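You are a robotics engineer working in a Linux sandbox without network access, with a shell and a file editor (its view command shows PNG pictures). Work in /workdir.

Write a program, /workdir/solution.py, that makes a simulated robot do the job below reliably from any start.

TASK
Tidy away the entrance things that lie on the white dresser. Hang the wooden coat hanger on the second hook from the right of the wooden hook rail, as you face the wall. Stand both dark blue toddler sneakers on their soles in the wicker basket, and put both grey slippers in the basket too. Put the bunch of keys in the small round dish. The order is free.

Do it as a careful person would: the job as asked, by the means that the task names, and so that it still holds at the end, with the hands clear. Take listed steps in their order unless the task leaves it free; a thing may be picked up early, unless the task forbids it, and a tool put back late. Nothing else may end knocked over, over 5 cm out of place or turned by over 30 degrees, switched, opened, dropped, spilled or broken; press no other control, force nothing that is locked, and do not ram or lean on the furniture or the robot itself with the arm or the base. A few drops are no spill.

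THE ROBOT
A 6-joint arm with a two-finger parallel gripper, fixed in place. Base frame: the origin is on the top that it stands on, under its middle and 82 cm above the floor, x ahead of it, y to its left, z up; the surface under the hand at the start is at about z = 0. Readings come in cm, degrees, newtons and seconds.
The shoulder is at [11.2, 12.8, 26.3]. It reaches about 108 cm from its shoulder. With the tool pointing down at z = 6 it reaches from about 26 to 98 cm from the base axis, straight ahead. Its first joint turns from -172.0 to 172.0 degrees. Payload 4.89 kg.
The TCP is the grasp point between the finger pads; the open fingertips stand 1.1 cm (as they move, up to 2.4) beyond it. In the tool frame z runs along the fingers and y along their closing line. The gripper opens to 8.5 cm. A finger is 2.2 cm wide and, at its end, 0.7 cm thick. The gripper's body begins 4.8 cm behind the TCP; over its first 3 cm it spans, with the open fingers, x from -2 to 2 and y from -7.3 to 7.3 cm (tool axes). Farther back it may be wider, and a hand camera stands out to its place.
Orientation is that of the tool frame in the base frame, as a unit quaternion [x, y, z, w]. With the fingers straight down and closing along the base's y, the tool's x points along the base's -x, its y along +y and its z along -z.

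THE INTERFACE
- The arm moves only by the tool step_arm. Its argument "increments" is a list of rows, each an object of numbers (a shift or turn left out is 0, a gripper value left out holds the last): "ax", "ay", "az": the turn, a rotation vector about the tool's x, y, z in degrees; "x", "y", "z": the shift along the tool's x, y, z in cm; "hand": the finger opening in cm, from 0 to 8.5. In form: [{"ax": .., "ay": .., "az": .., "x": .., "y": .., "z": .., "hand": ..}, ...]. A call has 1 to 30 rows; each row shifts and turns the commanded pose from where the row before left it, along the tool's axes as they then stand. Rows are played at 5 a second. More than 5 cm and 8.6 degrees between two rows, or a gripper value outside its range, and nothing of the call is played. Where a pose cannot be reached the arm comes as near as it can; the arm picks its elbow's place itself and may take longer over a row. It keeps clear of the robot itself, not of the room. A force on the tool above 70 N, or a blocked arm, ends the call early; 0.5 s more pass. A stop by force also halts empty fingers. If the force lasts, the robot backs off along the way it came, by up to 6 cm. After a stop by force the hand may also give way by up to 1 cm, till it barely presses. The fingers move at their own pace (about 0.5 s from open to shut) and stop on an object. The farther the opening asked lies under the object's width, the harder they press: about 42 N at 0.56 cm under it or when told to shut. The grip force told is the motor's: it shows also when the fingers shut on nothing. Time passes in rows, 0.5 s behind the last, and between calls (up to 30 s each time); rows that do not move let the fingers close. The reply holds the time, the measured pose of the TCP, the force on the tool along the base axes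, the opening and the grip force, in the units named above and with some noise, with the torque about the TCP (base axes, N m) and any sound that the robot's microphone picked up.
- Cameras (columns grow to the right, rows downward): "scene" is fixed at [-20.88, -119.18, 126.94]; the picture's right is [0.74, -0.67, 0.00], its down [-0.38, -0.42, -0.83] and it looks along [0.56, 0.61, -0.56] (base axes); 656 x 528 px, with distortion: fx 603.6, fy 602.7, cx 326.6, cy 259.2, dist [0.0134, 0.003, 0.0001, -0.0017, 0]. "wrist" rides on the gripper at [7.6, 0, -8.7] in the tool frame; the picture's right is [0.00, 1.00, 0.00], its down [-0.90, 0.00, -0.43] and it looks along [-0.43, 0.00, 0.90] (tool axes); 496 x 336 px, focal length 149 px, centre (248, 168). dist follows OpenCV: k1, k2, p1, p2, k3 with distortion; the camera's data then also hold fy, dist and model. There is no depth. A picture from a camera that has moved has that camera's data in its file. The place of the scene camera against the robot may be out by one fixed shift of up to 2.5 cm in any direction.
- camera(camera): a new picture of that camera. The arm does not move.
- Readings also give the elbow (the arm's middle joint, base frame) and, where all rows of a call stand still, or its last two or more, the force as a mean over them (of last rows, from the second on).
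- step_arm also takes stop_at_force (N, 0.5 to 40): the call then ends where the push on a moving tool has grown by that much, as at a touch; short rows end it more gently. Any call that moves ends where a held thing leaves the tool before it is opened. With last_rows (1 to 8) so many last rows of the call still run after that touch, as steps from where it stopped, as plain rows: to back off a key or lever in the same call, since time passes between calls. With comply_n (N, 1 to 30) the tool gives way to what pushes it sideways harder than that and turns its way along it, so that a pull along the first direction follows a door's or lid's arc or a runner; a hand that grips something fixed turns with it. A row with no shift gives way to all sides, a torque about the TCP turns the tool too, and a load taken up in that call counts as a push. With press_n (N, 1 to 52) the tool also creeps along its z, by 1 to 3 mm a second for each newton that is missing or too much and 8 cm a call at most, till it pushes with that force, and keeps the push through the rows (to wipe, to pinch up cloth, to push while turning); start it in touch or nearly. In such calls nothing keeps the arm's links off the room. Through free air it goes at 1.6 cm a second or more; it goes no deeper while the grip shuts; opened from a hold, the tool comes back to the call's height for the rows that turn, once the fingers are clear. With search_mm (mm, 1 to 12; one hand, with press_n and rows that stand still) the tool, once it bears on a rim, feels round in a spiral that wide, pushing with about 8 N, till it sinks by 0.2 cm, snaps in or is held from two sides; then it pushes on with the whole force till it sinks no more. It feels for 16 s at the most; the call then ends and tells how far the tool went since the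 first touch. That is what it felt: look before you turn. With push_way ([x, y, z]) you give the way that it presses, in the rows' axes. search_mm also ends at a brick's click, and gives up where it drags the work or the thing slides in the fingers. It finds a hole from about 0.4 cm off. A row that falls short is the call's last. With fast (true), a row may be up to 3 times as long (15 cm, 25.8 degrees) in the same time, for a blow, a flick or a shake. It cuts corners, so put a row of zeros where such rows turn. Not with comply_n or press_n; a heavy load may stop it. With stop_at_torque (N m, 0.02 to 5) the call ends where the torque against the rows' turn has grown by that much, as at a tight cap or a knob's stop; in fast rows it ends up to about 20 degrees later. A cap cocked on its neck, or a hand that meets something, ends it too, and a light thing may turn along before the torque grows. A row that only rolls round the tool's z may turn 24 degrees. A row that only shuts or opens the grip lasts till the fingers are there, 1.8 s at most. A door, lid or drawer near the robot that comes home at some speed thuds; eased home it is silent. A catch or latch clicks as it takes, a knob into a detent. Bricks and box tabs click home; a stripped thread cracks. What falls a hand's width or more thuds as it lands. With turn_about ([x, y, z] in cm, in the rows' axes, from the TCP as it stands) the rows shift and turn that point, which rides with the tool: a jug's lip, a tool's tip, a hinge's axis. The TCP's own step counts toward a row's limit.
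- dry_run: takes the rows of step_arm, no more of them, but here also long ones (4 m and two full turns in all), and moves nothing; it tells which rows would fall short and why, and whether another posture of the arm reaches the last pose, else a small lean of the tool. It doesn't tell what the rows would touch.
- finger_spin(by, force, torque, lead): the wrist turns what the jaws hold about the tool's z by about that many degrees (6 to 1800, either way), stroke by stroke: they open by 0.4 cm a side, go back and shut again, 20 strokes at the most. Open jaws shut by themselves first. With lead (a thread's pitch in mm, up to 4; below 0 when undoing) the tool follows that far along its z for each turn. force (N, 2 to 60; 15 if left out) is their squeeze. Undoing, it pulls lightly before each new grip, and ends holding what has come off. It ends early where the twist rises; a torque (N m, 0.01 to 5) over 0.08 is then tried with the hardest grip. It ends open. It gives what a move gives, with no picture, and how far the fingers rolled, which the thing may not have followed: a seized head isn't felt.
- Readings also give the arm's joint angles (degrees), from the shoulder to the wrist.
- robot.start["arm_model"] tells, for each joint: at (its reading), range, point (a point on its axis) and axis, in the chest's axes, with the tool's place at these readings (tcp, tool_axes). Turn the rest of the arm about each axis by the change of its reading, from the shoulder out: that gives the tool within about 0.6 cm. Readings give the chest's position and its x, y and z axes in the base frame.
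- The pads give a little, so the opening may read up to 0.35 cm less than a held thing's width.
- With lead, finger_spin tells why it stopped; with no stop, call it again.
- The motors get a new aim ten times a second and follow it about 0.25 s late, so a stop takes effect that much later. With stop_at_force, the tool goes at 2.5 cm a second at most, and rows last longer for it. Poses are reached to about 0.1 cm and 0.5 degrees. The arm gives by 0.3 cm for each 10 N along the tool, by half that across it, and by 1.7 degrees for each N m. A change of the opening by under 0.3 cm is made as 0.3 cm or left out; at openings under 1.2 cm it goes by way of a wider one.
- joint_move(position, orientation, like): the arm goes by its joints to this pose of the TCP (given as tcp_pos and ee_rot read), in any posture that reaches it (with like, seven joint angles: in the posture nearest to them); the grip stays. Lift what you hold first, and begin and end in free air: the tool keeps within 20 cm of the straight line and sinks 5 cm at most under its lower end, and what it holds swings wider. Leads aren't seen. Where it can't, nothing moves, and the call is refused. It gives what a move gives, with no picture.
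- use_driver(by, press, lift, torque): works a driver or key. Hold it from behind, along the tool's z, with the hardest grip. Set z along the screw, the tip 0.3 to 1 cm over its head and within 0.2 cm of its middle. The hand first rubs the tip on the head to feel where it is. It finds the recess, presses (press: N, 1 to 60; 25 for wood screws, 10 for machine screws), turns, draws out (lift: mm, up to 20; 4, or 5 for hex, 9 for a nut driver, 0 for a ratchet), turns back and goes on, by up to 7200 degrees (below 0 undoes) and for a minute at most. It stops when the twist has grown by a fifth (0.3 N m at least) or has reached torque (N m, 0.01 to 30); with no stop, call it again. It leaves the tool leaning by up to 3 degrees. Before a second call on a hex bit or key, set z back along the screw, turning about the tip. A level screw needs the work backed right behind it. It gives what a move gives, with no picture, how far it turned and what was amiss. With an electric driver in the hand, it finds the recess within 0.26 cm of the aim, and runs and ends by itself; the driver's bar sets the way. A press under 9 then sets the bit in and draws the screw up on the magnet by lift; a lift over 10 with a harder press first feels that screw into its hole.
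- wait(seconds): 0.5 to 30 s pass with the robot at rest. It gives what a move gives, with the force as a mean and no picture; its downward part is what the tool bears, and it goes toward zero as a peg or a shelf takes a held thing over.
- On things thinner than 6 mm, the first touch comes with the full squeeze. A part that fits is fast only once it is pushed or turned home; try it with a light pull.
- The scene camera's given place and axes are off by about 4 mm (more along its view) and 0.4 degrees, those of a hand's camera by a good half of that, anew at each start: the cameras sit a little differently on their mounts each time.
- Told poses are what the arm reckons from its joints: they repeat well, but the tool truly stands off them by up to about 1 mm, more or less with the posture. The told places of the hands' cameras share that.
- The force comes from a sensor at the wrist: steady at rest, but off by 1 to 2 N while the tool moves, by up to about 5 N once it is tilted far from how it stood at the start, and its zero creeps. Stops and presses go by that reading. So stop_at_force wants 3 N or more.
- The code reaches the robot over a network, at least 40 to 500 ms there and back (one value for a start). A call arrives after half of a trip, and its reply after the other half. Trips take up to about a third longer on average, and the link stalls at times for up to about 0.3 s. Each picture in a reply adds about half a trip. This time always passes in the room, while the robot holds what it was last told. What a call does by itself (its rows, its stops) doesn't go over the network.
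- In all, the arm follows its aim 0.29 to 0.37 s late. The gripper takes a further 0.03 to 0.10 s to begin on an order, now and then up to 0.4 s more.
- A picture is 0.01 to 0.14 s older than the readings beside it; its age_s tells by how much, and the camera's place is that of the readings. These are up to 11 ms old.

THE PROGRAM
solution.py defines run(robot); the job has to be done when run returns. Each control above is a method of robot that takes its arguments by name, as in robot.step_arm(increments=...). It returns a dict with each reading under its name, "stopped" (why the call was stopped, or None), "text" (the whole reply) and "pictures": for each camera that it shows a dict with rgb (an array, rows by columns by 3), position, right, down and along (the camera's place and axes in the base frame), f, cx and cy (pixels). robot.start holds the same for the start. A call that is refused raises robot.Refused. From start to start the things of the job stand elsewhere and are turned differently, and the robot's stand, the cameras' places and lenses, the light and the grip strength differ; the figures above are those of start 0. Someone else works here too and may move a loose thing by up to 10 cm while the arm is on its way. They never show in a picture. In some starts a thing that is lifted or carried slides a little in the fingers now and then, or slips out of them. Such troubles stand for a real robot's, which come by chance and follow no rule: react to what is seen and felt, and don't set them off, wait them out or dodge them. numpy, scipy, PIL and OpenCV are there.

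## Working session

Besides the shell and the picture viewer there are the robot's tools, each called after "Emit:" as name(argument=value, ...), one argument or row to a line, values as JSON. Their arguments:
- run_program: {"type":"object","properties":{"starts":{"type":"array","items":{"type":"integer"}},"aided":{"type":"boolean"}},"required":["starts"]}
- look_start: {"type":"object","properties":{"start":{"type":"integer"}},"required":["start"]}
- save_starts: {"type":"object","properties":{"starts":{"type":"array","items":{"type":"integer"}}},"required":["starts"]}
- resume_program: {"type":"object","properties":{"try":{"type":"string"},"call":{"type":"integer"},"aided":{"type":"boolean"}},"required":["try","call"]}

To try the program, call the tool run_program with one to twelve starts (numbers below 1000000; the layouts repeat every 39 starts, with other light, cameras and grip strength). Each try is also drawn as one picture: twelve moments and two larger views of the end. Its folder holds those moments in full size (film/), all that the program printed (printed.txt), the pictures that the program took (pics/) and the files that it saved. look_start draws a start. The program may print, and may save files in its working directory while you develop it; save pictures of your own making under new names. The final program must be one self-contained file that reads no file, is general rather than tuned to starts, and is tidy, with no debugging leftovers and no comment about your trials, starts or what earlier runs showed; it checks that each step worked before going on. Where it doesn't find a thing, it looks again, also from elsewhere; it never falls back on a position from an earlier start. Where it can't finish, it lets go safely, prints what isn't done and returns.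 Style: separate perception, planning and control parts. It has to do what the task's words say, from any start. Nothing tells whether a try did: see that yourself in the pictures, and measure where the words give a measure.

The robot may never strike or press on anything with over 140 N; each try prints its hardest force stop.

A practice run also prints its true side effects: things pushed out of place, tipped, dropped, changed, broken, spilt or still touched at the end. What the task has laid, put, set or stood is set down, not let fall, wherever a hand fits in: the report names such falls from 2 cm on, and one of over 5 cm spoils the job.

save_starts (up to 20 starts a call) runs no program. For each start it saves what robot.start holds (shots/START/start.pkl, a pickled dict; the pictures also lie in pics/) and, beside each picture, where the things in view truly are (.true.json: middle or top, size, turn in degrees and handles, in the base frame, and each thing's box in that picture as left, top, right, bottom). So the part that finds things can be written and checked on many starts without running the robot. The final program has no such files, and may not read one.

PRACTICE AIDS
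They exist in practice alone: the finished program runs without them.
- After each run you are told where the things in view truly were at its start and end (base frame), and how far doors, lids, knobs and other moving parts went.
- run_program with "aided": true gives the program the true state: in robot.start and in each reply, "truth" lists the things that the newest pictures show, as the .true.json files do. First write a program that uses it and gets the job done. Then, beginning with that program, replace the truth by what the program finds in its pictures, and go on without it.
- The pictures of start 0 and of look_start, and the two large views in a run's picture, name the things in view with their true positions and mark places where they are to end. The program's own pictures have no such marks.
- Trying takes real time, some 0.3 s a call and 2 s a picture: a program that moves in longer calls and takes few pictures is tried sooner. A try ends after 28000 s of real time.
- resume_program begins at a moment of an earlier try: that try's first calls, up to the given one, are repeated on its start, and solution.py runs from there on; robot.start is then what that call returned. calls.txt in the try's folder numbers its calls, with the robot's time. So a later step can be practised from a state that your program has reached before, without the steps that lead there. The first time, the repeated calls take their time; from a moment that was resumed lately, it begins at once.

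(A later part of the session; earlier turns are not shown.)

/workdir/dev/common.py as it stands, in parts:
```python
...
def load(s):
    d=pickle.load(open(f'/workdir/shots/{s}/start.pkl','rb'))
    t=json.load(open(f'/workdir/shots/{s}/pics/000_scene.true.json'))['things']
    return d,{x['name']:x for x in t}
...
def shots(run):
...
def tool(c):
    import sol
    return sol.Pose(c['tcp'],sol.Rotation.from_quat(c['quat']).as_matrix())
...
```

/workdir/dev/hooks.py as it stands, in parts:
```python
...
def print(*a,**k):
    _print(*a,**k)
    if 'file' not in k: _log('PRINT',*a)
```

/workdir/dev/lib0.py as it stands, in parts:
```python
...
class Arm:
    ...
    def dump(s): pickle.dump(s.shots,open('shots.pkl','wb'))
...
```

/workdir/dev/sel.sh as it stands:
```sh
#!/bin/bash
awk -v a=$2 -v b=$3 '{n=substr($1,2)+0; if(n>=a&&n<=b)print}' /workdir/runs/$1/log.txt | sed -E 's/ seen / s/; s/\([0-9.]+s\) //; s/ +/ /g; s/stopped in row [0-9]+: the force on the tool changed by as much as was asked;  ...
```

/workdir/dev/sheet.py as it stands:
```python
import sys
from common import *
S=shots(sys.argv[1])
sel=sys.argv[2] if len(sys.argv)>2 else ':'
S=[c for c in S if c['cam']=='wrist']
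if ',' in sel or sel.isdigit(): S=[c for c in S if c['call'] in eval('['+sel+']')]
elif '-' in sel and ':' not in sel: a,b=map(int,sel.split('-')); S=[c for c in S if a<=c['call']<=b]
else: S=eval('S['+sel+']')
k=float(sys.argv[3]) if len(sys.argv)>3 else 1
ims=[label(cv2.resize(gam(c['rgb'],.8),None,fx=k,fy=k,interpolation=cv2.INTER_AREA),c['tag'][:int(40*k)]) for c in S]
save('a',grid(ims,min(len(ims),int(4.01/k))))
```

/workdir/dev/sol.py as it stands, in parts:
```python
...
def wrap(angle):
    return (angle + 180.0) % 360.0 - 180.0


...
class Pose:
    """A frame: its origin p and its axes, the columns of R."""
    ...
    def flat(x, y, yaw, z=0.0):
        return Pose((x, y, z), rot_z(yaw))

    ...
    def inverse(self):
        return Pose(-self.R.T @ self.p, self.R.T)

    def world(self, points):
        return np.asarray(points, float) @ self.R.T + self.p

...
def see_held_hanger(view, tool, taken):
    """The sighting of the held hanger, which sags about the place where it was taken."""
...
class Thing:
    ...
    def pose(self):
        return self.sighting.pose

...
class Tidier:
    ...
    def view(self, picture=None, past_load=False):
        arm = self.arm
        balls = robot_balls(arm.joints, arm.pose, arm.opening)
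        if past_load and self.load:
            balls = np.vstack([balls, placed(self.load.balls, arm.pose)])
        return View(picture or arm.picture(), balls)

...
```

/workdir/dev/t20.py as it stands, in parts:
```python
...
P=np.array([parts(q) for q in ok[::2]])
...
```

Emit:
run_program(
  starts=[65,66,67,68,69,70,71,72,73,74,75,76],
  aided=true,
)

```text
start 65: the program ran to its end; ended at 345 s after 172 calls; force stops 0; side effects: none; picture: runs/026_start65/film.png
truly, at the start (base frame, cm): wooden hanger middle [105.2, -33.5, 0.7], turned -45.0 degrees; fourth hook rail hook top [90.8, -6.8, 66.8], turned -45.0 degrees; right toddler sneaker middle [47.3, -14.6, 3.6], turned 6.0 degrees; basket top [75.7, -12.0, 0.8], turned -45.0 degrees; left toddler sneaker middle [46.5, -40.0, 3.6], turned 38.0 degrees; left kids slipper middle [61.0, -26.8, 2.3], turned -39.0 degrees; right kids slipper middle [74.2, -44.5, 2.2], turned 45.0 degrees; bunch of keys middle [84.2, -46.8, 0.3], turned -158.0 degrees; key dish top [60.6, -57.3, 0.8], turned -104.0 degrees
truly, at the end (base frame, cm): wooden hanger middle [91.5, -6.1, 55.3], turned -42.0 degrees; fourth hook rail hook top [90.8, -6.8, 66.8], turned -45.0 degrees; right toddler sneaker middle [77.7, -14.4, 4.4], turned 43.0 degrees; basket top [75.1, -11.6, 0.8], turned -46.0 degrees; left toddler sneaker middle [72.6, -9.2, 4.4], turned 45.0 degrees; left kids slipper middle [67.9, -2.9, 3.1], turned -138.0 degrees; right kids slipper middle [81.9, -20.1, 3.0], turned 45.0 degrees; bunch of keys middle [60.6, -57.7, 1.4], turned -157.0 degrees; key dish top [60.6, -57.3, 0.8], turned -104.0 degrees; hat basket middle [75.1, -11.6, 6.5], turned -46.0 degrees; folding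 umbrella middle [43.3, -1.6, 2.6], turned 45.0 degrees; wallet middle [67.5, 13.8, 0.9], turned -35.0 degrees
truly, parts that move: key cabinet door turns from 0 (shut) to 105 (open) degrees: 0 at the start, 0 to 0 on the way, 0 at the end; top right hall dresser drawer slides from 0 (shut) to 633 (open) mm: 0 at the start, 0 to 0 on the way, 0 at the end
Everything is tidied away.

start 66: the program ran to its end; ended at 458 s after 237 calls; force stops 0; side effects: none; picture: runs/026_start66/film.png
truly, at the start (base frame, cm): wooden hanger middle [98.1, 50.6, 0.7], turned 0.0 degrees; fourth hook rail hook top [69.0, 59.4, 66.8], turned 0.0 degrees; right toddler sneaker middle [45.4, 14.4, 3.6], turned 117.0 degrees; basket top [62.0, 45.0, 0.8], turned 0.0 degrees; left toddler sneaker middle [60.5, 5.8, 3.6], turned -80.0 degrees; left kids slipper middle [74.5, 20.1, 2.3], turned 89.0 degrees; right kids slipper middle [88.2, 23.1, 2.2], turned 136.0 degrees; bunch of keys middle [110.6, 8.8, 0.3], turned -65.0 degrees; key dish top [95.9, -0.2, 0.8], turned 79.0 degrees
truly, at the end (base frame, cm): wooden hanger middle [69.1, 60.3, 55.3], turned -9.0 degrees; fourth hook rail hook top [69.0, 59.4, 66.8], turned 0.0 degrees; right toddler sneaker middle [58.0, 44.8, 4.4], turned 91.0 degrees; basket top [61.9, 45.0, 0.8], turned 0.0 degrees; left toddler sneaker middle [65.1, 44.1, 4.4], turned -91.0 degrees; left kids slipper middle [50.6, 44.1, 3.1], turned 93.0 degrees; right kids slipper middle [72.8, 44.8, 3.0], turned 92.0 degrees; bunch of keys middle [95.9, -0.2, 1.4], turned -65.0 degrees; key dish top [95.9, -0.2, 0.8], turned 79.0 degrees; hat basket middle [61.9, 45.0, 6.5], turned 0.0 degrees; folding umbrella middle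 [31.8, 29.5, 2.6], turned 90.0 degrees; wallet middle [38.0, 57.5, 0.9], turned 10.0 degrees
truly, parts that move: key cabinet door turns from 0 (shut) to 105 (open) degrees: 0 at the start, 0 to 0 on the way, 0 at the end; top right hall dresser drawer slides from 0 (shut) to 633 (open) mm: 0 at the start, 0 to 0 on the way, 0 at the end
Trouble: the fingers did not get round the slipper.
Trouble: the hanger slipped out of the fingers.
Everything is tidied away.

start 67: the program ran to its end; ended at 915 s after 379 calls; force stops 0; side effects: none; picture: runs/026_start67/film.png
truly, at the start (base frame, cm): wooden hanger middle [105.2, -33.5, 0.7], turned -45.0 degrees; fourth hook rail hook top [90.8, -6.8, 66.8], turned -45.0 degrees; right toddler sneaker middle [30.4, -35.5, 3.6], turned -5.0 degrees; basket top [75.7, -12.0, 0.8], turned -45.0 degrees; left toddler sneaker middle [50.2, -20.2, 3.6], turned -70.0 degrees; left kids slipper middle [64.0, -40.2, 2.3], turned 37.0 degrees; right kids slipper middle [63.8, -64.1, 2.2], turned 118.0 degrees; bunch of keys middle [93.4, -47.1, 0.3], turned 24.0 degrees; key dish top [79.9, -73.2, 0.8], turned 101.0 degrees
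truly, at the end (base frame, cm): wooden hanger middle [91.4, -6.1, 55.3], turned 147.0 degrees; fourth hook rail hook top [90.8, -6.8, 66.8], turned -45.0 degrees; right toddler sneaker middle [78.5, -14.7, 4.4], turned 50.0 degrees; basket top [75.9, -11.7, 0.8], turned -45.0 degrees; left toddler sneaker middle [73.7, -8.2, 4.4], turned -134.0 degrees; left kids slipper middle [67.8, -3.8, 3.1], turned 48.0 degrees; right kids slipper middle [83.3, -20.2, 3.0], turned 50.0 degrees; bunch of keys middle [79.9, -73.4, 1.4], turned 23.0 degrees; key dish top [79.9, -73.2, 0.8], turned 101.0 degrees; hat basket middle [75.9, -11.7, 6.5], turned -45.0 degrees; folding umbrella middle [43.3, -1.6, 2.6], turned 45.0 degrees; wallet middle [67.5, 13.8, 0.9], turned -35.0 degrees
truly, parts that move: top right hall dresser drawer slides from 0 (shut) to 633 (open) mm: 0 at the start, 0 to 0 on the way, 0 at the end; key cabinet door turns from 0 (shut) to 105 (open) degrees: 0 at the start, 0 to 0 on the way, 0 at the end
Trouble: the sneaker slipped out of the fingers.
Trouble: a straight move leads out of reach.
Trouble: the hanger slipped out of the fingers.
Trouble: the hanger sits too crookedly in the fingers.
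Trouble: the hanger slipped out of the fingers.
Trouble: no way to take the hanger.
Everything is tidied away.

start 68: the program ran to its end; ended at 376 s after 182 calls; force stops 0; side effects: none; picture: runs/026_start68/film.png
truly, at the start (base frame, cm): wooden hanger middle [98.1, -26.4, 0.7], turned -45.0 degrees; fourth hook rail hook top [83.7, 0.3, 66.8], turned -45.0 degrees; right toddler sneaker middle [38.9, -14.2, 3.6], turned 134.0 degrees; basket top [68.6, -4.9, 0.8], turned -45.0 degrees; left toddler sneaker middle [26.3, -20.4, 3.6], turned -107.0 degrees; left kids slipper middle [52.8, -24.4, 2.3], turned -122.0 degrees; right kids slipper middle [62.8, -38.2, 2.2], turned -30.0 degrees; bunch of keys middle [79.7, -66.5, 0.3], turned 113.0 degrees; key dish top [69.0, -57.5, 0.8], turned -117.0 degrees
truly, at the end (base frame, cm): wooden hanger middle [84.4, 0.9, 55.3], turned -42.0 degrees; fourth hook rail hook top [83.7, 0.3, 66.8], turned -45.0 degrees; right toddler sneaker middle [65.7, -2.4, 4.4], turned -136.0 degrees; basket top [68.6, -4.9, 0.8], turned -45.0 degrees; left toddler sneaker middle [70.5, -7.5, 4.4], turned -137.0 degrees; left kids slipper middle [59.9, 3.0, 3.1], turned -135.0 degrees; right kids slipper middle [76.0, -13.2, 3.0], turned 46.0 degrees; bunch of keys middle [69.0, -57.5, 1.4], turned 106.0 degrees; key dish top [69.0, -57.5, 0.8], turned -117.0 degrees; hat basket middle [68.6, -4.9, 6.5], turned -45.0 degrees; folding umbrella middle [36.3, 5.5, 2.6], turned 45.0 degrees; wallet middle [60.4, 20.9, 0.9], turned -35.0 degrees
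truly, parts that move: key cabinet door turns from 0 (shut) to 105 (open) degrees: 0 at the start, 0 to 0 on the way, 0 at the end; top right hall dresser drawer slides from 0 (shut) to 633 (open) mm: 0 at the start, 0 to 0 on the way, 0 at the end
Everything is tidied away.

start 69: the program ran to its end; ended at 495 s after 217 calls; force stops 0; side effects: right toddler sneaker was let fall 5 cm into its place; picture: runs/026_start69/film.png
truly, at the start (base frame, cm): wooden hanger middle [93.1, 50.6, 0.7], turned 0.0 degrees; fourth hook rail hook top [64.0, 59.4, 66.8], turned 0.0 degrees; right toddler sneaker middle [38.2, 9.1, 3.6], turned 48.0 degrees; basket top [57.0, 45.0, 0.8], turned 0.0 degrees; left toddler sneaker middle [47.6, 25.7, 3.6], turned 176.0 degrees; left kids slipper middle [61.7, 13.2, 2.3], turned -174.0 degrees; right kids slipper middle [77.2, 17.6, 2.2], turned -75.0 degrees; bunch of keys middle [91.6, 18.2, 0.3], turned -76.0 degrees; key dish top [110.1, 10.1, 0.8], turned 168.0 degrees
truly, at the end (base frame, cm): wooden hanger middle [64.1, 60.3, 55.3], turned 0.0 degrees; fourth hook rail hook top [64.0, 59.4, 66.8], turned 0.0 degrees; right toddler sneaker middle [53.0, 42.0, 4.4], turned 89.0 degrees; basket top [56.9, 45.0, 0.8], turned 0.0 degrees; left toddler sneaker middle [61.1, 44.0, 4.4], turned -91.0 degrees; left kids slipper middle [45.4, 43.4, 3.1], turned 93.0 degrees; right kids slipper middle [68.1, 44.4, 3.0], turned -78.0 degrees; bunch of keys middle [110.4, 10.3, 1.3], turned -68.0 degrees; key dish top [110.0, 10.0, 0.8], turned 168.0 degrees; hat basket middle [56.9, 45.0, 6.5], turned 0.0 degrees; folding umbrella middle [26.8, 29.5, 2.6], turned 90.0 degrees; wallet middle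 [33.0, 57.5, 0.9], turned 10.0 degrees
truly, parts that move: key cabinet door turns from 0 (shut) to 105 (open) degrees: 0 at the start, 0 to 0 on the way, 0 at the end; top right hall dresser drawer slides from 0 (shut) to 633 (open) mm: 0 at the start, 0 to 0 on the way, 0 at the end; middle right hall dresser drawer slides from 0 (shut) to 633 (open) mm: 0 at the start, 0 to 0 on the way, 0 at the end
Trouble: the sneaker slipped out of the fingers.
Trouble: something is in the way of the sneaker.
Trouble: the hanger slipped out of the fingers.
Everything is tidied away.

start 70: the program ran to its end; ended at 443 s after 209 calls; force stops 0; side effects: none; picture: runs/026_start70/film.png
truly, at the start (base frame, cm): wooden hanger middle [88.1, 50.6, 0.7], turned 0.0 degrees; fourth hook rail hook top [59.0, 59.4, 66.8], turned 0.0 degrees; right toddler sneaker middle [37.3, 19.2, 3.6], turned -67.0 degrees; basket top [52.0, 45.0, 0.8], turned 0.0 degrees; left toddler sneaker middle [48.1, 21.0, 3.6], turned 90.0 degrees; left kids slipper middle [56.3, 3.2, 2.3], turned 105.0 degrees; right kids slipper middle [75.8, 15.3, 2.2], turned 174.0 degrees; bunch of keys middle [88.3, 32.5, 0.3], turned 162.0 degrees; key dish top [109.7, 6.3, 0.8], turned 116.0 degrees
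truly, at the end (base frame, cm): wooden hanger middle [59.1, 60.4, 55.3], turned 1.0 degrees; fourth hook rail hook top [59.0, 59.4, 66.8], turned 0.0 degrees; right toddler sneaker middle [56.6, 44.8, 4.4], turned -88.0 degrees; basket top [52.0, 45.0, 0.8], turned 0.0 degrees; left toddler sneaker middle [48.4, 44.8, 4.4], turned 91.0 degrees; left kids slipper middle [40.8, 44.6, 3.1], turned 93.0 degrees; right kids slipper middle [62.7, 45.3, 3.0], turned 93.0 degrees; bunch of keys middle [109.8, 5.9, 1.4], turned -110.0 degrees; key dish top [109.4, 6.1, 0.8], turned 113.0 degrees; hat basket middle [52.0, 45.0, 6.5], turned 0.0 degrees; folding umbrella middle [21.8, 29.5, 2.6], turned 90.0 degrees; wallet middle [28.0, 57.5, 0.9], turned 10.0 degrees
truly, parts that move: key cabinet door turns from 0 (shut) to 105 (open) degrees: 0 at the start, 0 to 0 on the way, 0 at the end; key cabinet lock turns from 0 (shut) to 90 (open) degrees: 0 at the start, 0 to 0 on the way, 0 at the end; top right hall dresser drawer slides from 0 (shut) to 633 (open) mm: 0 at the start, 0 to 0 on the way, 0 at the end
Trouble: the slipper slipped out of the fingers.
Trouble: the hanger slipped out of the fingers.
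Everything is tidied away.

start 71: the program ran to its end; ended at 324 s after 163 calls; force stops 0; side effects: none; picture: runs/026_start71/film.png
truly, at the start (base frame, cm): wooden hanger middle [91.0, -19.4, 0.7], turned -45.0 degrees; fourth hook rail hook top [76.6, 7.4, 66.8], turned -45.0 degrees; right toddler sneaker middle [35.9, 1.7, 3.6], turned 130.0 degrees; basket top [61.5, 2.1, 0.8], turned -45.0 degrees; left toddler sneaker middle [25.1, -20.2, 3.6], turned -77.0 degrees; left kids slipper middle [37.4, -35.3, 2.3], turned 111.0 degrees; right kids slipper middle [55.1, -24.7, 2.2], turned 12.0 degrees; bunch of keys middle [60.8, -56.0, 0.3], turned 30.0 degrees; key dish top [76.5, -67.6, 0.8], turned 21.0 degrees
truly, at the end (base frame, cm): wooden hanger middle [77.3, 8.0, 55.3], turned -46.0 degrees; fourth hook rail hook top [76.6, 7.4, 66.8], turned -45.0 degrees; right toddler sneaker middle [58.0, 4.7, 4.4], turned 44.0 degrees; basket top [61.5, 2.1, 0.8], turned -45.0 degrees; left toddler sneaker middle [64.2, -0.8, 4.4], turned -135.0 degrees; left kids slipper middle [68.9, -6.2, 3.1], turned 42.0 degrees; right kids slipper middle [52.1, 9.8, 3.0], turned 54.0 degrees; bunch of keys middle [76.9, -67.7, 1.4], turned -115.0 degrees; key dish top [76.5, -67.6, 0.8], turned 21.0 degrees; hat basket middle [61.5, 2.1, 6.5], turned -45.0 degrees; folding umbrella middle [29.2, 12.5, 2.6], turned 45.0 degrees; wallet middle [53.4, 28.0, 0.9], turned -35.0 degrees
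truly, parts that move: key cabinet door turns from 0 (shut) to 105 (open) degrees: 0 at the start, 0 to 0 on the way, 0 at the end; key cabinet lock turns from 0 (shut) to 90 (open) degrees: 0 at the start, 0 to 0 on the way, 0 at the end; top right hall dresser drawer slides from 0 (shut) to 633 (open) mm: 0 at the start, 0 to 0 on the way, 0 at the end
Everything is tidied away.

start 72: the program ran to its end; ended at 615 s after 321 calls; force stops 0; side effects: none; picture: runs/026_start72/film.png
truly, at the start (base frame, cm): wooden hanger middle [105.2, -33.5, 0.7], turned -45.0 degrees; fourth hook rail hook top [90.8, -6.8, 66.8], turned -45.0 degrees; right toddler sneaker middle [37.9, -30.3, 3.6], turned 152.0 degrees; basket top [75.7, -12.0, 0.8], turned -45.0 degrees; left toddler sneaker middle [53.6, -21.7, 3.6], turned 45.0 degrees; left kids slipper middle [64.3, -33.7, 2.3], turned 122.0 degrees; right kids slipper middle [74.2, -44.5, 2.2], turned 45.0 degrees; bunch of keys middle [83.8, -56.2, 0.3], turned -170.0 degrees; key dish top [57.4, -52.3, 0.8], turned 179.0 degrees
truly, at the end (base frame, cm): wooden hanger middle [91.6, -6.1, 55.3], turned -45.0 degrees; fourth hook rail hook top [90.8, -6.8, 66.8], turned -45.0 degrees; right toddler sneaker middle [72.7, -9.8, 4.4], turned -144.0 degrees; basket top [75.6, -11.9, 0.8], turned -45.0 degrees; left toddler sneaker middle [78.5, -14.2, 4.4], turned 38.0 degrees; left kids slipper middle [83.5, -19.9, 3.1], turned 43.0 degrees; right kids slipper middle [66.8, -3.7, 3.0], turned 50.0 degrees; bunch of keys middle [57.3, -53.3, 1.4], turned 142.0 degrees; key dish top [57.5, -53.0, 0.8], turned -165.0 degrees; hat basket middle [75.6, -11.9, 6.5], turned -45.0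 degrees; folding umbrella middle [43.3, -1.6, 2.6], turned 45.0 degrees; wallet middle [67.5, 13.8, 0.9], turned -35.0 degrees
truly, parts that move: top right hall dresser drawer slides from 0 (shut) to 633 (open) mm: 0 at the start, 0 to 0 on the way, 0 at the end; key cabinet door turns from 0 (shut) to 105 (open) degrees: 0 at the start, 0 to 0 on the way, 0 at the end
Trouble: the sneaker slipped out of the fingers.
Trouble: the keys slipped out of the fingers.
Trouble: the keys slipped out of the fingers.
Trouble: the keys slipped out of the fingers.
Trouble: a straight move leads out of reach.
Everything is tidied away.

start 73: the program ran to its end; ended at 366 s after 169 calls; force stops 0; side effects: none; picture: runs/026_start73/film.png
truly, at the start (base frame, cm): wooden hanger middle [91.0, -26.4, 0.7], turned -45.0 degrees; fourth hook rail hook top [76.7, 0.3, 66.8], turned -45.0 degrees; right toddler sneaker middle [35.3, -15.4, 3.6], turned 50.0 degrees; basket top [61.5, -4.9, 0.8], turned -45.0 degrees; left toddler sneaker middle [20.8, -31.1, 3.6], turned -69.0 degrees; left kids slipper middle [52.5, -23.8, 2.3], turned 130.0 degrees; right kids slipper middle [54.2, -42.5, 2.2], turned 171.0 degrees; bunch of keys middle [68.0, -48.4, 0.3], turned 31.0 degrees; key dish top [72.9, -74.4, 0.8], turned -145.0 degrees
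truly, at the end (base frame, cm): wooden hanger middle [77.4, 0.9, 55.3], turned -47.0 degrees; fourth hook rail hook top [76.7, 0.3, 66.8], turned -45.0 degrees; right toddler sneaker middle [63.8, -7.4, 4.4], turned 44.0 degrees; basket top [61.5, -4.9, 0.8], turned -45.0 degrees; left toddler sneaker middle [58.9, -2.4, 4.4], turned -133.0 degrees; left kids slipper middle [69.9, -13.3, 3.1], turned 43.0 degrees; right kids slipper middle [53.7, 3.2, 3.0], turned -133.0 degrees; bunch of keys middle [73.2, -74.3, 1.5], turned -112.0 degrees; key dish top [72.9, -74.4, 0.8], turned -145.0 degrees; hat basket middle [61.5, -4.9, 6.5], turned -45.0 degrees; folding umbrella middle [29.2, 5.5, 2.6], turned 45.0 degrees; wallet middle [53.4, 20.9, 0.9], turned -35.0 degrees
truly, parts that move: key cabinet door turns from 0 (shut) to 105 (open) degrees: 0 at the start, 0 to 0 on the way, 0 at the end; top right hall dresser drawer slides from 0 (shut) to 633 (open) mm: 0 at the start, 0 to 0 on the way, 0 at the end; middle right hall dresser drawer slides from 0 (shut) to 633 (open) mm: 0 at the start, 0 to 0 on the way, 0 at the end
Everything is tidied away.

start 74: the program ran to its end; ended at 488 s after 248 calls; force stops 0; side effects: none; picture: runs/026_start74/film.png
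truly, at the start (base frame, cm): wooden hanger middle [105.2, -33.5, 0.7], turned -45.0 degrees; right toddler sneaker middle [59.4, -20.4, 3.6], turned 137.0 degrees; basket top [75.7, -12.0, 0.8], turned -45.0 degrees; left toddler sneaker middle [45.4, -33.9, 3.6], turned -135.0 degrees; left kids slipper middle [50.2, -50.2, 2.3], turned 119.0 degrees; right kids slipper middle [70.5, -36.2, 2.2], turned 137.0 degrees; bunch of keys middle [86.1, -39.6, 0.3], turned -140.0 degrees; key dish top [73.6, -78.4, 0.8], turned 172.0 degrees
truly, at the end (base frame, cm): wooden hanger middle [91.6, -6.1, 55.3], turned -45.0 degrees; right toddler sneaker middle [78.1, -13.8, 4.4], turned -141.0 degrees; basket top [75.6, -12.0, 0.8], turned -45.0 degrees; left toddler sneaker middle [71.5, -9.7, 4.4], turned -132.0 degrees; left kids slipper middle [83.5, -19.8, 3.1], turned 42.0 degrees; right kids slipper middle [66.9, -3.5, 3.0], turned 54.0 degrees; bunch of keys middle [74.1, -78.7, 1.3], turned -154.0 degrees; key dish top [73.8, -78.4, 0.8], turned 172.0 degrees; hat basket middle [75.6, -12.0, 6.5], turned -45.0 degrees; folding umbrella middle [43.3, -1.6, 2.6], turned 45.0 degrees; wallet middle [67.5, 13.8, 0.9], turned -35.0 degrees
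truly, parts that move: top right hall dresser drawer slides from 0 (shut) to 633 (open) mm: 0 at the start, 0 to 0 on the way, 0 at the end; middle right hall dresser drawer slides from 0 (shut) to 633 (open) mm: 0 at the start, 0 to 0 on the way, 0 at the end
Trouble: the sneaker was not found.
Trouble: the sneaker was not found.
Everything is tidied away.

start 75: the program ran to its end; ended at 354 s after 163 calls; force stops 0; side effects: none; picture: runs/026_start75/film.png
truly, at the start (base frame, cm): wooden hanger middle [105.2, -33.5, 0.7], turned -45.0 degrees; fourth hook rail hook top [90.8, -6.8, 66.8], turned -45.0 degrees; right toddler sneaker middle [45.4, -13.2, 3.6], turned -151.0 degrees; basket top [75.7, -12.0, 0.8], turned -45.0 degrees; left toddler sneaker middle [51.3, -26.3, 3.6], turned 38.0 degrees; left kids slipper middle [43.6, -43.2, 2.3], turned -117.0 degrees; right kids slipper middle [73.6, -57.0, 2.2], turned 141.0 degrees; bunch of keys middle [86.1, -46.2, 0.3], turned -158.0 degrees; key dish top [60.0, -59.4, 0.8], turned 47.0 degrees
truly, at the end (base frame, cm): wooden hanger middle [91.5, -6.1, 55.3], turned -45.0 degrees; fourth hook rail hook top [90.8, -6.8, 66.8], turned -45.0 degrees; right toddler sneaker middle [72.5, -9.6, 4.4], turned -138.0 degrees; basket top [75.7, -12.0, 0.8], turned -45.0 degrees; left toddler sneaker middle [78.5, -14.7, 4.4], turned 43.0 degrees; left kids slipper middle [83.3, -19.8, 3.1], turned -135.0 degrees; right kids slipper middle [67.0, -3.9, 3.0], turned -132.0 degrees; bunch of keys middle [60.1, -59.4, 1.4], turned -162.0 degrees; key dish top [60.0, -59.4, 0.8], turned 47.0 degrees; hat basket middle [75.7, -12.0, 6.5], turned -45.0 degrees; folding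 umbrella middle [43.3, -1.6, 2.6], turned 45.0 degrees; wallet middle [67.5, 13.8, 0.9], turned -35.0 degrees
truly, parts that move: top right hall dresser drawer slides from 0 (shut) to 633 (open) mm: 0 at the start, 0 to 0 on the way, 0 at the end; key cabinet door turns from 0 (shut) to 105 (open) degrees: 0 at the start, 0 to 0 on the way, 0 at the end
Everything is tidied away.

start 76: the program ran to its end; ended at 324 s after 165 calls; force stops 0; side effects: none; picture: runs/026_start76/film.png
truly, at the start (base frame, cm): wooden hanger middle [105.0, -30.5, 0.7], turned -49.0 degrees; right toddler sneaker middle [52.6, -20.2, 3.6], turned 17.0 degrees; basket top [68.6, -4.9, 0.8], turned -45.0 degrees; left toddler sneaker middle [27.7, -21.7, 3.6], turned 138.0 degrees; left kids slipper middle [45.9, -41.2, 2.3], turned 35.0 degrees; right kids slipper middle [65.9, -35.6, 2.2], turned -135.0 degrees; bunch of keys middle [83.5, -41.5, 0.3], turned 95.0 degrees; key dish top [65.2, -66.9, 0.8], turned -106.0 degrees
truly, at the end (base frame, cm): right toddler sneaker middle [71.1, -7.9, 4.4], turned 45.0 degrees; basket top [68.6, -4.9, 0.8], turned -45.0 degrees; left toddler sneaker middle [65.4, -3.4, 4.4], turned 45.0 degrees; left kids slipper middle [76.7, -13.5, 3.1], turned 40.0 degrees; right kids slipper middle [60.1, 3.0, 3.0], turned -131.0 degrees; bunch of keys middle [65.0, -67.2, 1.5], turned 99.0 degrees; key dish top [65.2, -67.1, 0.8], turned -105.0 degrees; hat basket middle [68.6, -4.9, 6.5], turned -45.0 degrees; folding umbrella middle [36.3, 5.5, 2.6], turned 45.0 degrees; wallet middle [60.4, 20.9, 0.9], turned -35.0 degrees
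truly, parts that move: top right hall dresser drawer slides from 0 (shut) to 633 (open) mm: 0 at the start, 0 to 0 on the way, 0 at the end; middle right hall dresser drawer slides from 0 (shut) to 633 (open) mm: 0 at the start, 0 to 0 on the way, 0 at the end
Everything is tidied away.
```

```bash
cd /workdir/dev; ./sel.sh 026_start69 60 135 'PRINT|STOP|heard|see_held_s|plan_shoe|refine sneaker' '^$' 175 | sed 's/straight<move<//' | cut -c1-165 | head -40
```

```text
[60] STOP touch set_down<stow_shoe [46.7 42.8 6. ] [ 0.1 -0.7 -0.5] [ 30 38 0 96 118 81 117]
[66] plan_shoe_grasp [37. 8.3 4. ] q [-10 17 153 170 90 120] tilt 0 open 7.2 reach_for<pick<stow_shoe
[68] refine sneaker 0.63 s1.0 at [38.2 8.7 0. ] yaw 49 tilt 0 | err [ 0. -0.4 -0. ] 1 ttilt 0 bs<follow<reach_for<pick
[70] refine sneaker 0.59 s1.0 at [38.2 8.8 0. ] yaw 50 tilt 0 | err [ 0. -0.3 -0. ] 2 ttilt 0 confirm<reach_for<pick<stow_shoe
[72] refine sneaker 0.57 s1.0 at [38.2 8.6 0. ] yaw 49 tilt 0 | err [ 0. -0.5 -0. ] 1 ttilt 0 confirm<pick<stow_shoe
[74] STOP stopped in row 9: the held thing left the tool; the commanded pose is now the measured one withdraw<lift [37.1 7.8 18.7] [ 0.2 -0.2 0. ] [-10 -16 0 144
[74] PRINT Trouble: the sneaker slipped out of the fingers.
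[80] refine sneaker 0.53 s1.0 at [37.7 8.7 0. ] yaw 49 tilt 0 | err [-0.2 -0.4 -0. ] -1 ttilt 0 bs<follow<find<check_shoe
[80] refine sneaker 0.53 s1.0 at [37.8 8.8 -0.1] yaw 50 tilt 2 | err [-0. -0.2 -0.1] -0 ttilt 0 follow<find<check_shoe<inspect
[80] plan_shoe_grasp [36.8 7.6 4. ] q [-11 17 154 171 90 120] tilt 0 open 7.2 reach_for<pick<stow_shoe
[82] refine sneaker 0.62 s1.0 at [38. 8.8 0. ] yaw 52 tilt 0 | err [ 0.1 -0.3 0. ] 2 ttilt 0 bs<follow<reach_for<pick
[82] refine sneaker 0.63 s1.0 at [38. 8.8 0. ] yaw 52 tilt 1 | err [ 0.1 -0.3 0. ] 2 ttilt 0 follow<reach_for<pick<stow_shoe
[84] refine sneaker 0.60 s1.0 at [38. 8.8 0. ] yaw 52 tilt 0 | err [ 0.1 -0.3 -0. ] 2 ttilt 0 confirm<reach_for<pick<stow_shoe
[86] refine sneaker 0.55 s1.0 at [38. 8.5 0. ] yaw 50 tilt 0 | err [ 0.1 -0.6 -0. ] -0 ttilt 0 confirm<pick<stow_shoe
[89] see_held_shoe sneaker 0.55 s0.9 at [37.8 8.6 15.7] yaw 49 tilt 1 | err [-0.1 -0.6 0.2] -1 ttilt 0 see_load<pick<stow_shoe
[89] plan_shoe_drop [53.6 43.1 4.8] q [ 30 40 100 140 90 117] tilt 0 plan_shoe_in_basket<plan<stow_shoe
[91] see_held_shoe sneaker 0.47 s0.9 at [53.5 44.5 15.8] yaw 90 tilt 0 | err [ 0.3 -0.4 0.1] -1 ttilt 0 see_load<stow_shoe
[91] plan_shoe_drop [53.5 43.1 4.8] q [ 30 40 100 140 90 117] tilt 0 plan_shoe_in_basket<plan<stow_shoe
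[94] STOP touch set_down<stow_shoe [53.5 43.1 8.1] [-0.1 -0.5 1.5] [ 30 37 0 99 136 90 117]
[95] STOP touch set_down<stow_shoe [53.5 43.1 8.1] [-0.2 -0.4 1.3] [ 30 37 0 99 136 90 117]
[95] PRINT Trouble: something is in the way of the sneaker.
[96] STOP stopped in row 7: the held thing left the tool; the commanded pose is now the measured one withdraw<travel [53.5 43.1 18.4] [ 0.1 -0.5 -0.1] [ 30 28 0 
[100] refine sneaker 0.31 s1.0 at [54.2 42.1 0. ] yaw 56 tilt 0 | err [ 1.2 0.1 -0.8] -33 ttilt 0 bs<follow<check_shoe<inspect
[100] refine sneaker 0.60 s1.0 at [53.3 41.4 0.6] yaw 90 tilt 5 | err [ 0.2 -0.3 -0.2] 1 ttilt 0 follow<check_shoe<inspect
[100] plan_shoe_grasp [48.7 24.7 4. ] q [ 10 28 128 159 82 14] tilt 8 open 7.8 reach_for<pick<stow_shoe
[102] refine sneaker 0.53 s1.0 at [48. 26. 0.] yaw 175 tilt 0 | err [ 0.4 0.3 -0. ] -1 ttilt 0 bs<follow<reach_for<pick
[104] refine sneaker 0.51 s1.0 at [48. 26.1 0. ] yaw 177 tilt 0 | err [ 0.4 0.4 -0. ] 1 ttilt 0 confirm<reach_for<pick<stow_shoe
[106] refine sneaker 0.50 s1.0 at [47.9 26.1 0. ] yaw 176 tilt 0 | err [ 0.3 0.4 -0. ] -0 ttilt 0 confirm<pick<stow_shoe
[109] see_held_shoe sneaker 0.50 s0.9 at [48.2 26.1 14.9] yaw 173 tilt 6 | err [ 0.4 0.2 -0.4] 0 ttilt 8 see_load<pick<stow_shoe
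[109] plan_shoe_drop [61.6 46. 5.7] q [ 28 48 80 125 88 -65] tilt 4 plan_shoe_in_basket<plan<stow_shoe
[111] see_held_shoe sneaker 0.39 s0.9 at [60.8 44.6 16. ] yaw -91 tilt 3 | err [-0.4 0.3 -0.4] 0 ttilt 4 see_load<stow_shoe
[111] plan_shoe_drop [61.5 46. 5.8] q [ 29 47 84 130 90 -65] tilt 0 plan_shoe_in_basket<plan<stow_shoe
[114] STOP touch set_down<stow_shoe [61.5 46. 5.3] [ 0.1 -0.8 1.2] [ 29 47 0 84 131 90 -65]
[118] refine sneaker 0.52 s1.0 at [62. 43.5 0.5] yaw -97 tilt 3 | err [ 0.6 -0.6 -0.3] -6 ttilt 0 bs<follow<check_shoe<inspect
[118] refine sneaker 0.55 s1.0 at [62. 43.5 0.5] yaw -97 tilt 6 | err [ 0.4 -0.6 -0.4] -6 ttilt 0 follow<check_shoe<inspect
[126] STOP stopped in row 7: the held thing left the tool; the commanded pose is now the measured one withdraw<lift [86.4 48.3 12.6] [-0.4 -0.5 -0.1] [ 22 73 0 2
[126] PRINT Trouble: the hanger slipped out of the fingers.
```

```bash
cd /workdir/dev; sed -n '91,99p' ../runs/026_start69/calls.txt | cut -c1-200; grep -E '^\[(94|95|96)\]' ../runs/026_start69/log.txt | cut -c1-250; python3 sheet.py 026_start69 89-101 0.9; ls ../runs/026_start69/film | head -20
```

```text
91 199.5 s camera
92 201.4 s step_arm
93 206.0 s step_arm
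94 208.8 s step_arm
95 210.4 s step_arm
96 212.6 s step_arm
97 213.7 s step_arm
98 215.5 s wait
99 217.6 s step_arm
[94] STOP stopped in row 9: the force on the tool changed by as much as was asked; the commanded pos straight<move<set_down<stow_shoe [53.5 43.1  8.1] [-0.1 -0.5  1.5] [ 30  37   0  99 136  90 117]
[95] STOP stopped in row 4: the force on the tool changed by as much as was asked; the commanded pos straight<move<set_down<stow_shoe [53.5 43.1  8.1] [-0.2 -0.4  1.3] [ 30  37   0  99 136  90 117]
[95] PRINT Trouble: something is in the way of the sneaker.
[96] STOP stopped in row 7: the held thing left the tool; the commanded pose is now the measured one straight<move<withdraw<travel [53.5 43.1 18.4] [ 0.1 -0.5 -0.1] [ 30  28   0  95 123  90 117]
00_0s.png
01_28s.png
02_63s.png
03_84s.png
04_108s.png
05_135s.png
06_172s.png
07_218s.png
08_271s.png
09_331s.png
10_416s.png
11_495s.png
```

View /workdir/out/a.png

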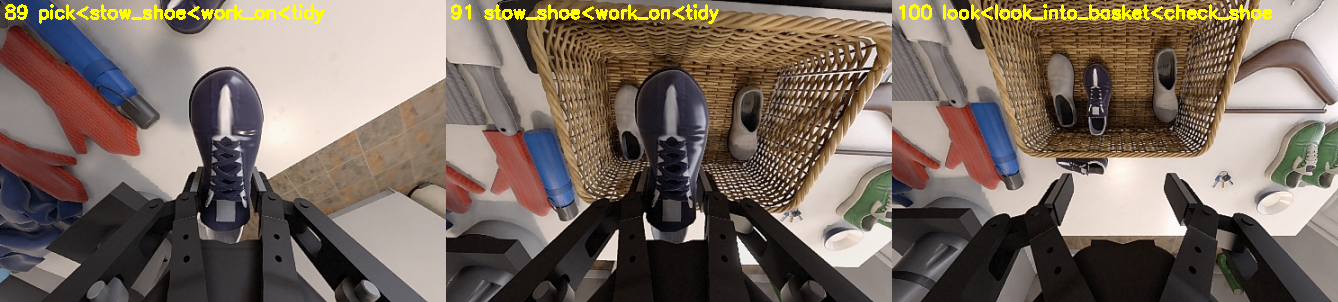

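```bash
cd /workdir/dev; ./sel.sh 025_start24 55 66 'PRINT|STOP|heard|plan_shoe|refine slipper' '^$' 130 | head; echo; ./sel.sh 026_start67 100 400 'PRINT|STOP|heard|see_held_h|plan_hanger|refine hanger' 'confirm|search_fallen' 200 | sed 's/straight<move<//; s/stopped in row [0-9]*: the held thing left the tool; the commanded pose is now the measured on./LEFT/' | cut -c1-135 | head -60
```

```text
[55] STOP stopped in row 12: the held thing left the tool; the commanded pose is now the measured on straight<move<set_down<stow_s
[55] PRINT Trouble: the slipper slipped out of the fingers.
[59] refine slipper 0.22 s1.0 at [65.2 -5.9 0. ] yaw -57 tilt 0 | err [-0.4 -2.8 -0.8] -98 ttilt 0 bs<follow<check_shoe<inspect
[59] refine slipper 0.64 s1.0 at [65.5 -2.9 0.8] yaw 43 tilt 5 | err [0.1 0.1 0. ] 2 ttilt 0 follow<check_shoe<inspect
[59] plan_shoe_grasp [ 60.4 -30.7 4. ] q [-42 39 103 142 90 99] tilt 0 open 7.2 reach_for<pick<stow_shoe

[107] STOP touch set_down<stow_shoe [ 76.8 -16.5 5.1] [1. 0.2 0.7] [-24 48 0 82 131 90 116]
[111] plan_hanger_grasp [ 99.2 -31. 2.5] q [-27 81 26 126 85 167] tilt 20 open 6.3 reach_for<pick<hang_hanger
[113] refine hanger 0.56 s1.0 at [104.8 -33.5 0. ] yaw -44 tilt 0 | err [-0.4 -0. -0. ] 1 ttilt 0 bs<follow<reach_for<pick
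[113] plan_hanger_grasp [ 98.3 -30.2 2.4] q [-27 81 24 120 86 166] tilt 16 open 6.3 reach_for<pick<hang_hanger
[115] refine hanger 0.55 s1.0 at [104.7 -33.5 0. ] yaw -44 tilt 0 | err [-0.5 -0. -0. ] 1 ttilt 0 bs<follow<reach_for<pick
[122] see_held_hanger hanger 0.51 s0.8 at [104.9 -33.8 14.5] yaw -42 tilt 10 | err [-0.2 -0.1 -0.8] 0 ttilt 15 see_load<pick<hang_hange
[124] see_held_hanger hanger 0.51 s0.8 at [103.2 -33.2 16.3] yaw -42 tilt 8 | err [ 0. -0.1 -1.5] -0 ttilt 15 see_load<pick<hang_hanger
[127] see_held_hanger hanger 0.48 s0.6 at [ 78.8 -19.4 51.4] yaw -55 tilt 90 | err [-0. -1.3 0.2] -4 ttilt 57 see_load<thread_hanger<ha
[131] see_held_hanger hanger 0.51 s0.8 at [ 80.8 -15.1 60.6] yaw -35 tilt 30 | err [-0.5 0.1 -0.5] -4 ttilt 28 see_load<thread_hanger<h
[131] PRINT Trouble: a straight move leads out of reach.
[133] STOP LEFT put_back<recover [ 97. -30. 11.9] [0.3 1.5 0.8] [-27 71 0 30 117 86 166]
[138] refine hanger 0.02 s1.0 at [92.2 -3.2 54.8] yaw -35 tilt 88 | err [-10.2 30.5 54.1] 3 ttilt 0 best<find_hanging<check_hanger<insp
[138] refine hanger 0.03 s1.0 at [91.4 -6.9 55.1] yaw 132 tilt 83 | err [-10.1 27.9 54.5] 170 ttilt 0 best<find_hanging<check_hanger<in
[140] refine hanger 0.04 s1.0 at [93.8 -4.3 54.7] yaw -39 tilt 87 | err [-8.6 29.4 54.1] -1 ttilt 0 best<find_hanging<check_hanger<insp
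[140] refine hanger 0.03 s1.0 at [93.4 -5.4 55.1] yaw 153 tilt 98 | err [-8.3 29.5 54.3] -169 ttilt 0 best<find_hanging<check_hanger<in
[142] refine hanger 0.02 s1.0 at [91.1 -4.3 55.3] yaw -31 tilt 91 | err [-11.3 29.4 54.5] 7 ttilt 0 best<find_hanging<check_hanger<insp
[142] refine hanger 0.03 s1.0 at [93.4 -5.2 56.3] yaw 132 tilt 91 | err [-8.1 29.6 55.6] 170 ttilt 0 best<find_hanging<check_hanger<ins
[150] refine hanger 0.23 s1.0 at [ 95.7 -31.4 0. ] yaw -8 tilt 0 | err [-6.3 2.9 -0. ] 30 ttilt 0 bs<follow<find_fallen_hanger<check_ha
[156] plan_hanger_grasp [ 94.7 -31.8 2.4] q [-29 74 39 127 84 158] tilt 16 open 6.3 reach_for<pick<hang_hanger
[159] refine hanger 0.53 s1.0 at [101.5 -34.5 0. ] yaw -38 tilt 0 | err [-0.5 -0.2 -0. ] 0 ttilt 0 bs<follow<reach_for<pick
[166] see_held_hanger hanger 0.48 s0.8 at [101.9 -34.6 14.1] yaw -34 tilt 8 | err [-0.1 -0.1 -1.3] 1 ttilt 15 see_load<pick<hang_hanger
[168] see_held_hanger hanger 0.51 s0.8 at [101.9 -34.6 16.9] yaw -34 tilt 12 | err [-0.2 -0.1 -1.3] 1 ttilt 15 see_load<pick<hang_hange
[170] STOP LEFT along<travel<thread_hanger<hang_hanger [ 71. -27.9 34.7] [0.3 1.6 0.5] [-41 22 0 82 114 71 -49]
[170] heard: thud along<travel<thread_hanger<hang_hanger
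[170] PRINT Trouble: the hanger slipped out of the fingers.
[173] refine hanger 0.03 s0.9 at [90.7 -5.2 55.7] yaw -43 tilt 77 | err [17.9 14. 44.5] 145 ttilt 26 best<find_hanging<check_hanger<ins
[173] refine hanger 0.03 s0.8 at [91.3 -7.7 55.7] yaw 140 tilt 112 | err [19.4 12.5 44. ] -32 ttilt 26 best<find_hanging<check_hanger<i
[175] refine hanger 0.05 s0.8 at [91.5 -4.8 55.2] yaw -38 tilt 80 | err [18.6 14.4 43.9] 150 ttilt 26 best<find_hanging<check_hanger<in
[175] refine hanger 0.05 s0.8 at [90.1 -7.5 55.8] yaw 129 tilt 102 | err [18.3 12.7 44.3] -43 ttilt 26 best<find_hanging<check_hanger<i
[177] refine hanger 0.03 s1.0 at [91.2 -4.9 55.3] yaw -53 tilt 95 | err [18.2 14.4 43.8] 135 ttilt 26 best<find_hanging<check_hanger<in
[177] refine hanger 0.02 s1.0 at [93.2 -5.4 54.9] yaw 124 tilt 89 | err [21.4 14.6 43.5] -48 ttilt 26 best<find_hanging<check_hanger<in
[186] refine hanger 0.07 s1.0 at [ 71.3 -26. 0. ] yaw 7 tilt 0 | err [ -1.1 -6.3 -10.7] -165 ttilt 26 bs<follow<find_fallen_hanger<chec
[192] plan_hanger_grasp [ 66.6 -17.1 14.6] q [ -23 35 88 112 104 -164] tilt 18 open 6.3 reach_for<pick<hang_hanger
[194] refine hanger 0.58 s1.0 at [ 72.5 -19.5 12.4] yaw -9 tilt 153 | err [-0.2 -0. 0.4] 179 ttilt 26 bs<follow<reach_for<pick
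[201] see_held_hanger hanger 0.51 s0.5 at [ 72.6 -19.7 26.2] yaw -5 tilt 157 | err [0.6 0.4 1.8] -172 ttilt 45 see_load<pick<hang_hange
[204] see_held_hanger hanger 0.54 s0.7 at [ 81.3 -16.8 48.9] yaw 113 tilt 109 | err [ 1.3 1.1 -0.8] 178 ttilt 79 see_load<thread_hanger
[204] PRINT Trouble: the hanger sits too crookedly in the fingers.
[208] STOP touch put_back<recover [ 66.8 -16.6 15.7] [ 0.9 0.2 -1.4] [ -22 34 0 88 112 103 -163]
[214] refine hanger 0.04 s0.8 at [89.9 -6.5 55.9] yaw -40 tilt 74 | err [16.3 12.7 44.9] 153 ttilt 27 best<find_hanging<check_hanger<in
[214] refine hanger 0.03 s0.8 at [91.1 -9. 56.3] yaw 157 tilt 113 | err [18.3 11.3 44.8] -10 ttilt 27 best<find_hanging<check_hanger<in
[216] refine hanger 0.05 s0.8 at [90.8 -4.2 55.1] yaw -43 tilt 76 | err [17.3 15. 44.1] 150 ttilt 27 best<find_hanging<check_hanger<ins
[216] refine hanger 0.05 s0.8 at [90.6 -8.2 55.7] yaw 131 tilt 102 | err [18. 11.9 44.3] -36 ttilt 27 best<find_hanging<check_hanger<in
[218] refine hanger 0.03 s1.0 at [90.5 -4.4 55. ] yaw -50 tilt 94 | err [16.8 14.9 43.8] 143 ttilt 27 best<find_hanging<check_hanger<in
[218] refine hanger 0.02 s1.0 at [92.1 -5.6 55.1] yaw 129 tilt 92 | err [19.6 14.5 43.9] -38 ttilt 27 best<find_hanging<check_hanger<in
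[226] refine hanger 0.16 s1.0 at [ 69.7 -18.3 0. ] yaw 11 tilt 0 | err [ -3.4 1.4 -10.5] -156 ttilt 27 bs<follow<find_fallen_hanger<che
[236] STOP touch slide_keys<pick_keys [ 92.3 -47.4 3.2] [1.1 1.8 1.9] [-38 82 0 22 122 83 158]
[249] STOP touch straight<pinch_flat<pick_keys<put_keys_in_dish [ 82.4 -41.6 1. ] [0.3 0.1 1.7] [ -38 70 0 43 113 90 -150]
[267] refine hanger 0.03 s0.8 at [91. -5.6 55.6] yaw -49 tilt 69 | err [17.4 13.7 44.6] 144 ttilt 27 best<find_hanging<check_hanger<ins
[267] refine hanger 0.03 s0.8 at [90.3 -8.1 56.1] yaw 120 tilt 109 | err [17.8 11.9 44.7] -47 ttilt 27 best<find_hanging<check_hanger<i
[269] refine hanger 0.05 s0.8 at [90.9 -2.7 54.7] yaw -43 tilt 86 | err [17.4 16.4 43.5] 150 ttilt 27 best<find_hanging<check_hanger<in
[269] refine hanger 0.05 s0.8 at [89.4 -7.6 55.9] yaw 133 tilt 102 | err [16.8 12.6 44.6] -34 ttilt 27 best<find_hanging<check_hanger<i
[271] refine hanger 0.02 s1.0 at [92.3 -5.9 55.2] yaw -49 tilt 88 | err [18.6 13.3 44.1] 144 ttilt 27 best<find_hanging<check_hanger<in
[271] refine hanger 0.02 s1.0 at [93.1 -6.6 54.8] yaw 139 tilt 93 | err [20.4 13.6 43.6] -28 ttilt 27 best<find_hanging<check_hanger<in
[279] refine hanger 0.16 s1.0 at [ 71.7 -18.5 0. ] yaw 10 tilt 0 | err [ -1.4 1.2 -10.5] -157 ttilt 27 bs<follow<find_fallen_hanger<che
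[285] plan_hanger_grasp [ 79. -19.6 10.6] q [-24 48 71 117 92 -44] tilt 4 open 6.3 reach_for<pick<hang_hanger
[287] refine hanger 0.58 s0.8 at [ 73.2 -19.4 12.2] yaw -12 tilt 152 | err [-0.1 0.1 0.4] -179 ttilt 27 bs<follow<reach_for<pick
[294] see_held_hanger hanger 0.54 s0.6 at [ 72.5 -19.8 23.4] yaw -6 tilt 150 | err [-0.2 -0.1 0. ] -178 ttilt 31 see_load<pick<hang_han
[296] STOP LEFTalong<travel<thread_hanger<hang_hanger [ 73. -16.4 49.4] [ 0.6 1.7 -1.4] [-36 21 0 63 83 58 157]
[296] PRINT Trouble: the hanger slipped out of the fingers.
[299] refine hanger 0.03 s1.0 at [92.3 -4.6 55.3] yaw -49 tilt 92 | err [17.7 -1.7 42.5] -161 ttilt 143 best<find_hanging<check_hanger<
```

```bash
cd /workdir/dev; cat > t43.py <<'E'
import sys,glob,pickle
from common import *
from sol import *
# bench of held-hanger pictures with the hold at pick time from the truth
G=[]
for d in sorted(sum([glob.glob(f'/workdir/runs/{p}*') for p in sys.argv[1:]],[])):
    run=d.split('/')[-1]; S=[c for c in shots(run) if c['cam']=='wrist']; taken=None
    for c in S:
        h=c['T'].get('wooden hanger'); w=c['tag'].split()[-1]
        if h is None: continue
        if w.startswith('pick<hang_hanger') and c['width']>5.5:
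            taken=tool(c).inverse()@Pose.flat(*h['centre'][:2],h['yaw']) if h['tilt']<2 else None
        elif taken is not None and c['width']<5 and (w.startswith('pick<hang') or w.startswith('thread_hanger')):
            c.pop('truth'); c.pop('T'); G.append(dict(run=run,c=c,h=h,taken=(taken.p,taken.R)))
pickle.dump(G,open('held3.pkl','wb')); print(len(G))
E
python3 t43.py 025 026; cat > t44.py <<'E'
import sys,pickle,time
from common import *
from sol import *
from multiprocessing import Pool
G=pickle.load(open('held3.pkl','rb'))
def job(i):
    g=G[i]; c=g['c']; h=g['h']; t=tool(c); s=see_held_hanger(view(c),t,Pose(*g['taken']))
    rel=(t@Pose(*g['taken'])); turn=t.R.T@Rotation.from_matrix(s.pose.R@rel.R.T).as_rotvec(degrees=True)
    return np.linalg.norm(s.pose.world((0,0,.7))-h['centre']),wrap(s.pose.yaw-h['yaw']),s.pose.tilt-h['tilt'],s.score,*turn
if __name__=='__main__':
    with Pool(2) as P: R=np.array(P.map(job,range(len(G))))
    print('pos med %.2f p90 %.2f; yaw med %.1f; tilt med %.1f p90 %.1f'%(np.median(R[:,0]),np.percentile(R[:,0],90),np.median(abs(R[:,1])),np.median(abs(R[:,2])),np.percentile(abs(R[:,2]),90)),'turn sd',R[:,4:].std(0).round(1),R[:,4:].mean(0).round(1))
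    for i in np.argsort(-abs(R[:,2])-5*R[:,0])[:7]: print(i,G[i]['run'],G[i]['c']['call'],R[i].round(2))
E
time python3 t44.py
```

```text
84
pos med 0.43 p90 0.67; yaw med 1.9; tilt med 1.5 p90 5.6 turn sd [4.7 6.9 2.2] [-3.6  2.2 -2.2]
2 025_start16 138 [ 1.08  1.11  5.74  0.54 -6.    0.53 -3.8 ]
26 025_start25 123 [ 0.48  2.02  7.44  0.49 -3.88  7.32 -3.06]
42 026_start67 122 [ 0.98  0.26 -4.72  0.51 -9.33  0.19 -5.66]
47 026_start67 168 [ 1.1   0.74 -3.94  0.49 -9.71  0.65 -6.16]
38 026_start66 152 [ 0.44  0.9   7.11  0.57 -3.22  7.34 -2.17]
76 026_start75 105 [ 0.48  0.94  6.74  0.59 -2.96  6.02 -1.74]
22 025_start24 104 [ 0.29  1.74  7.6   0.53 -4.63  6.97 -2.13]
real	1m36.423s
user	3m4.114s
sys	0m0.717s
```

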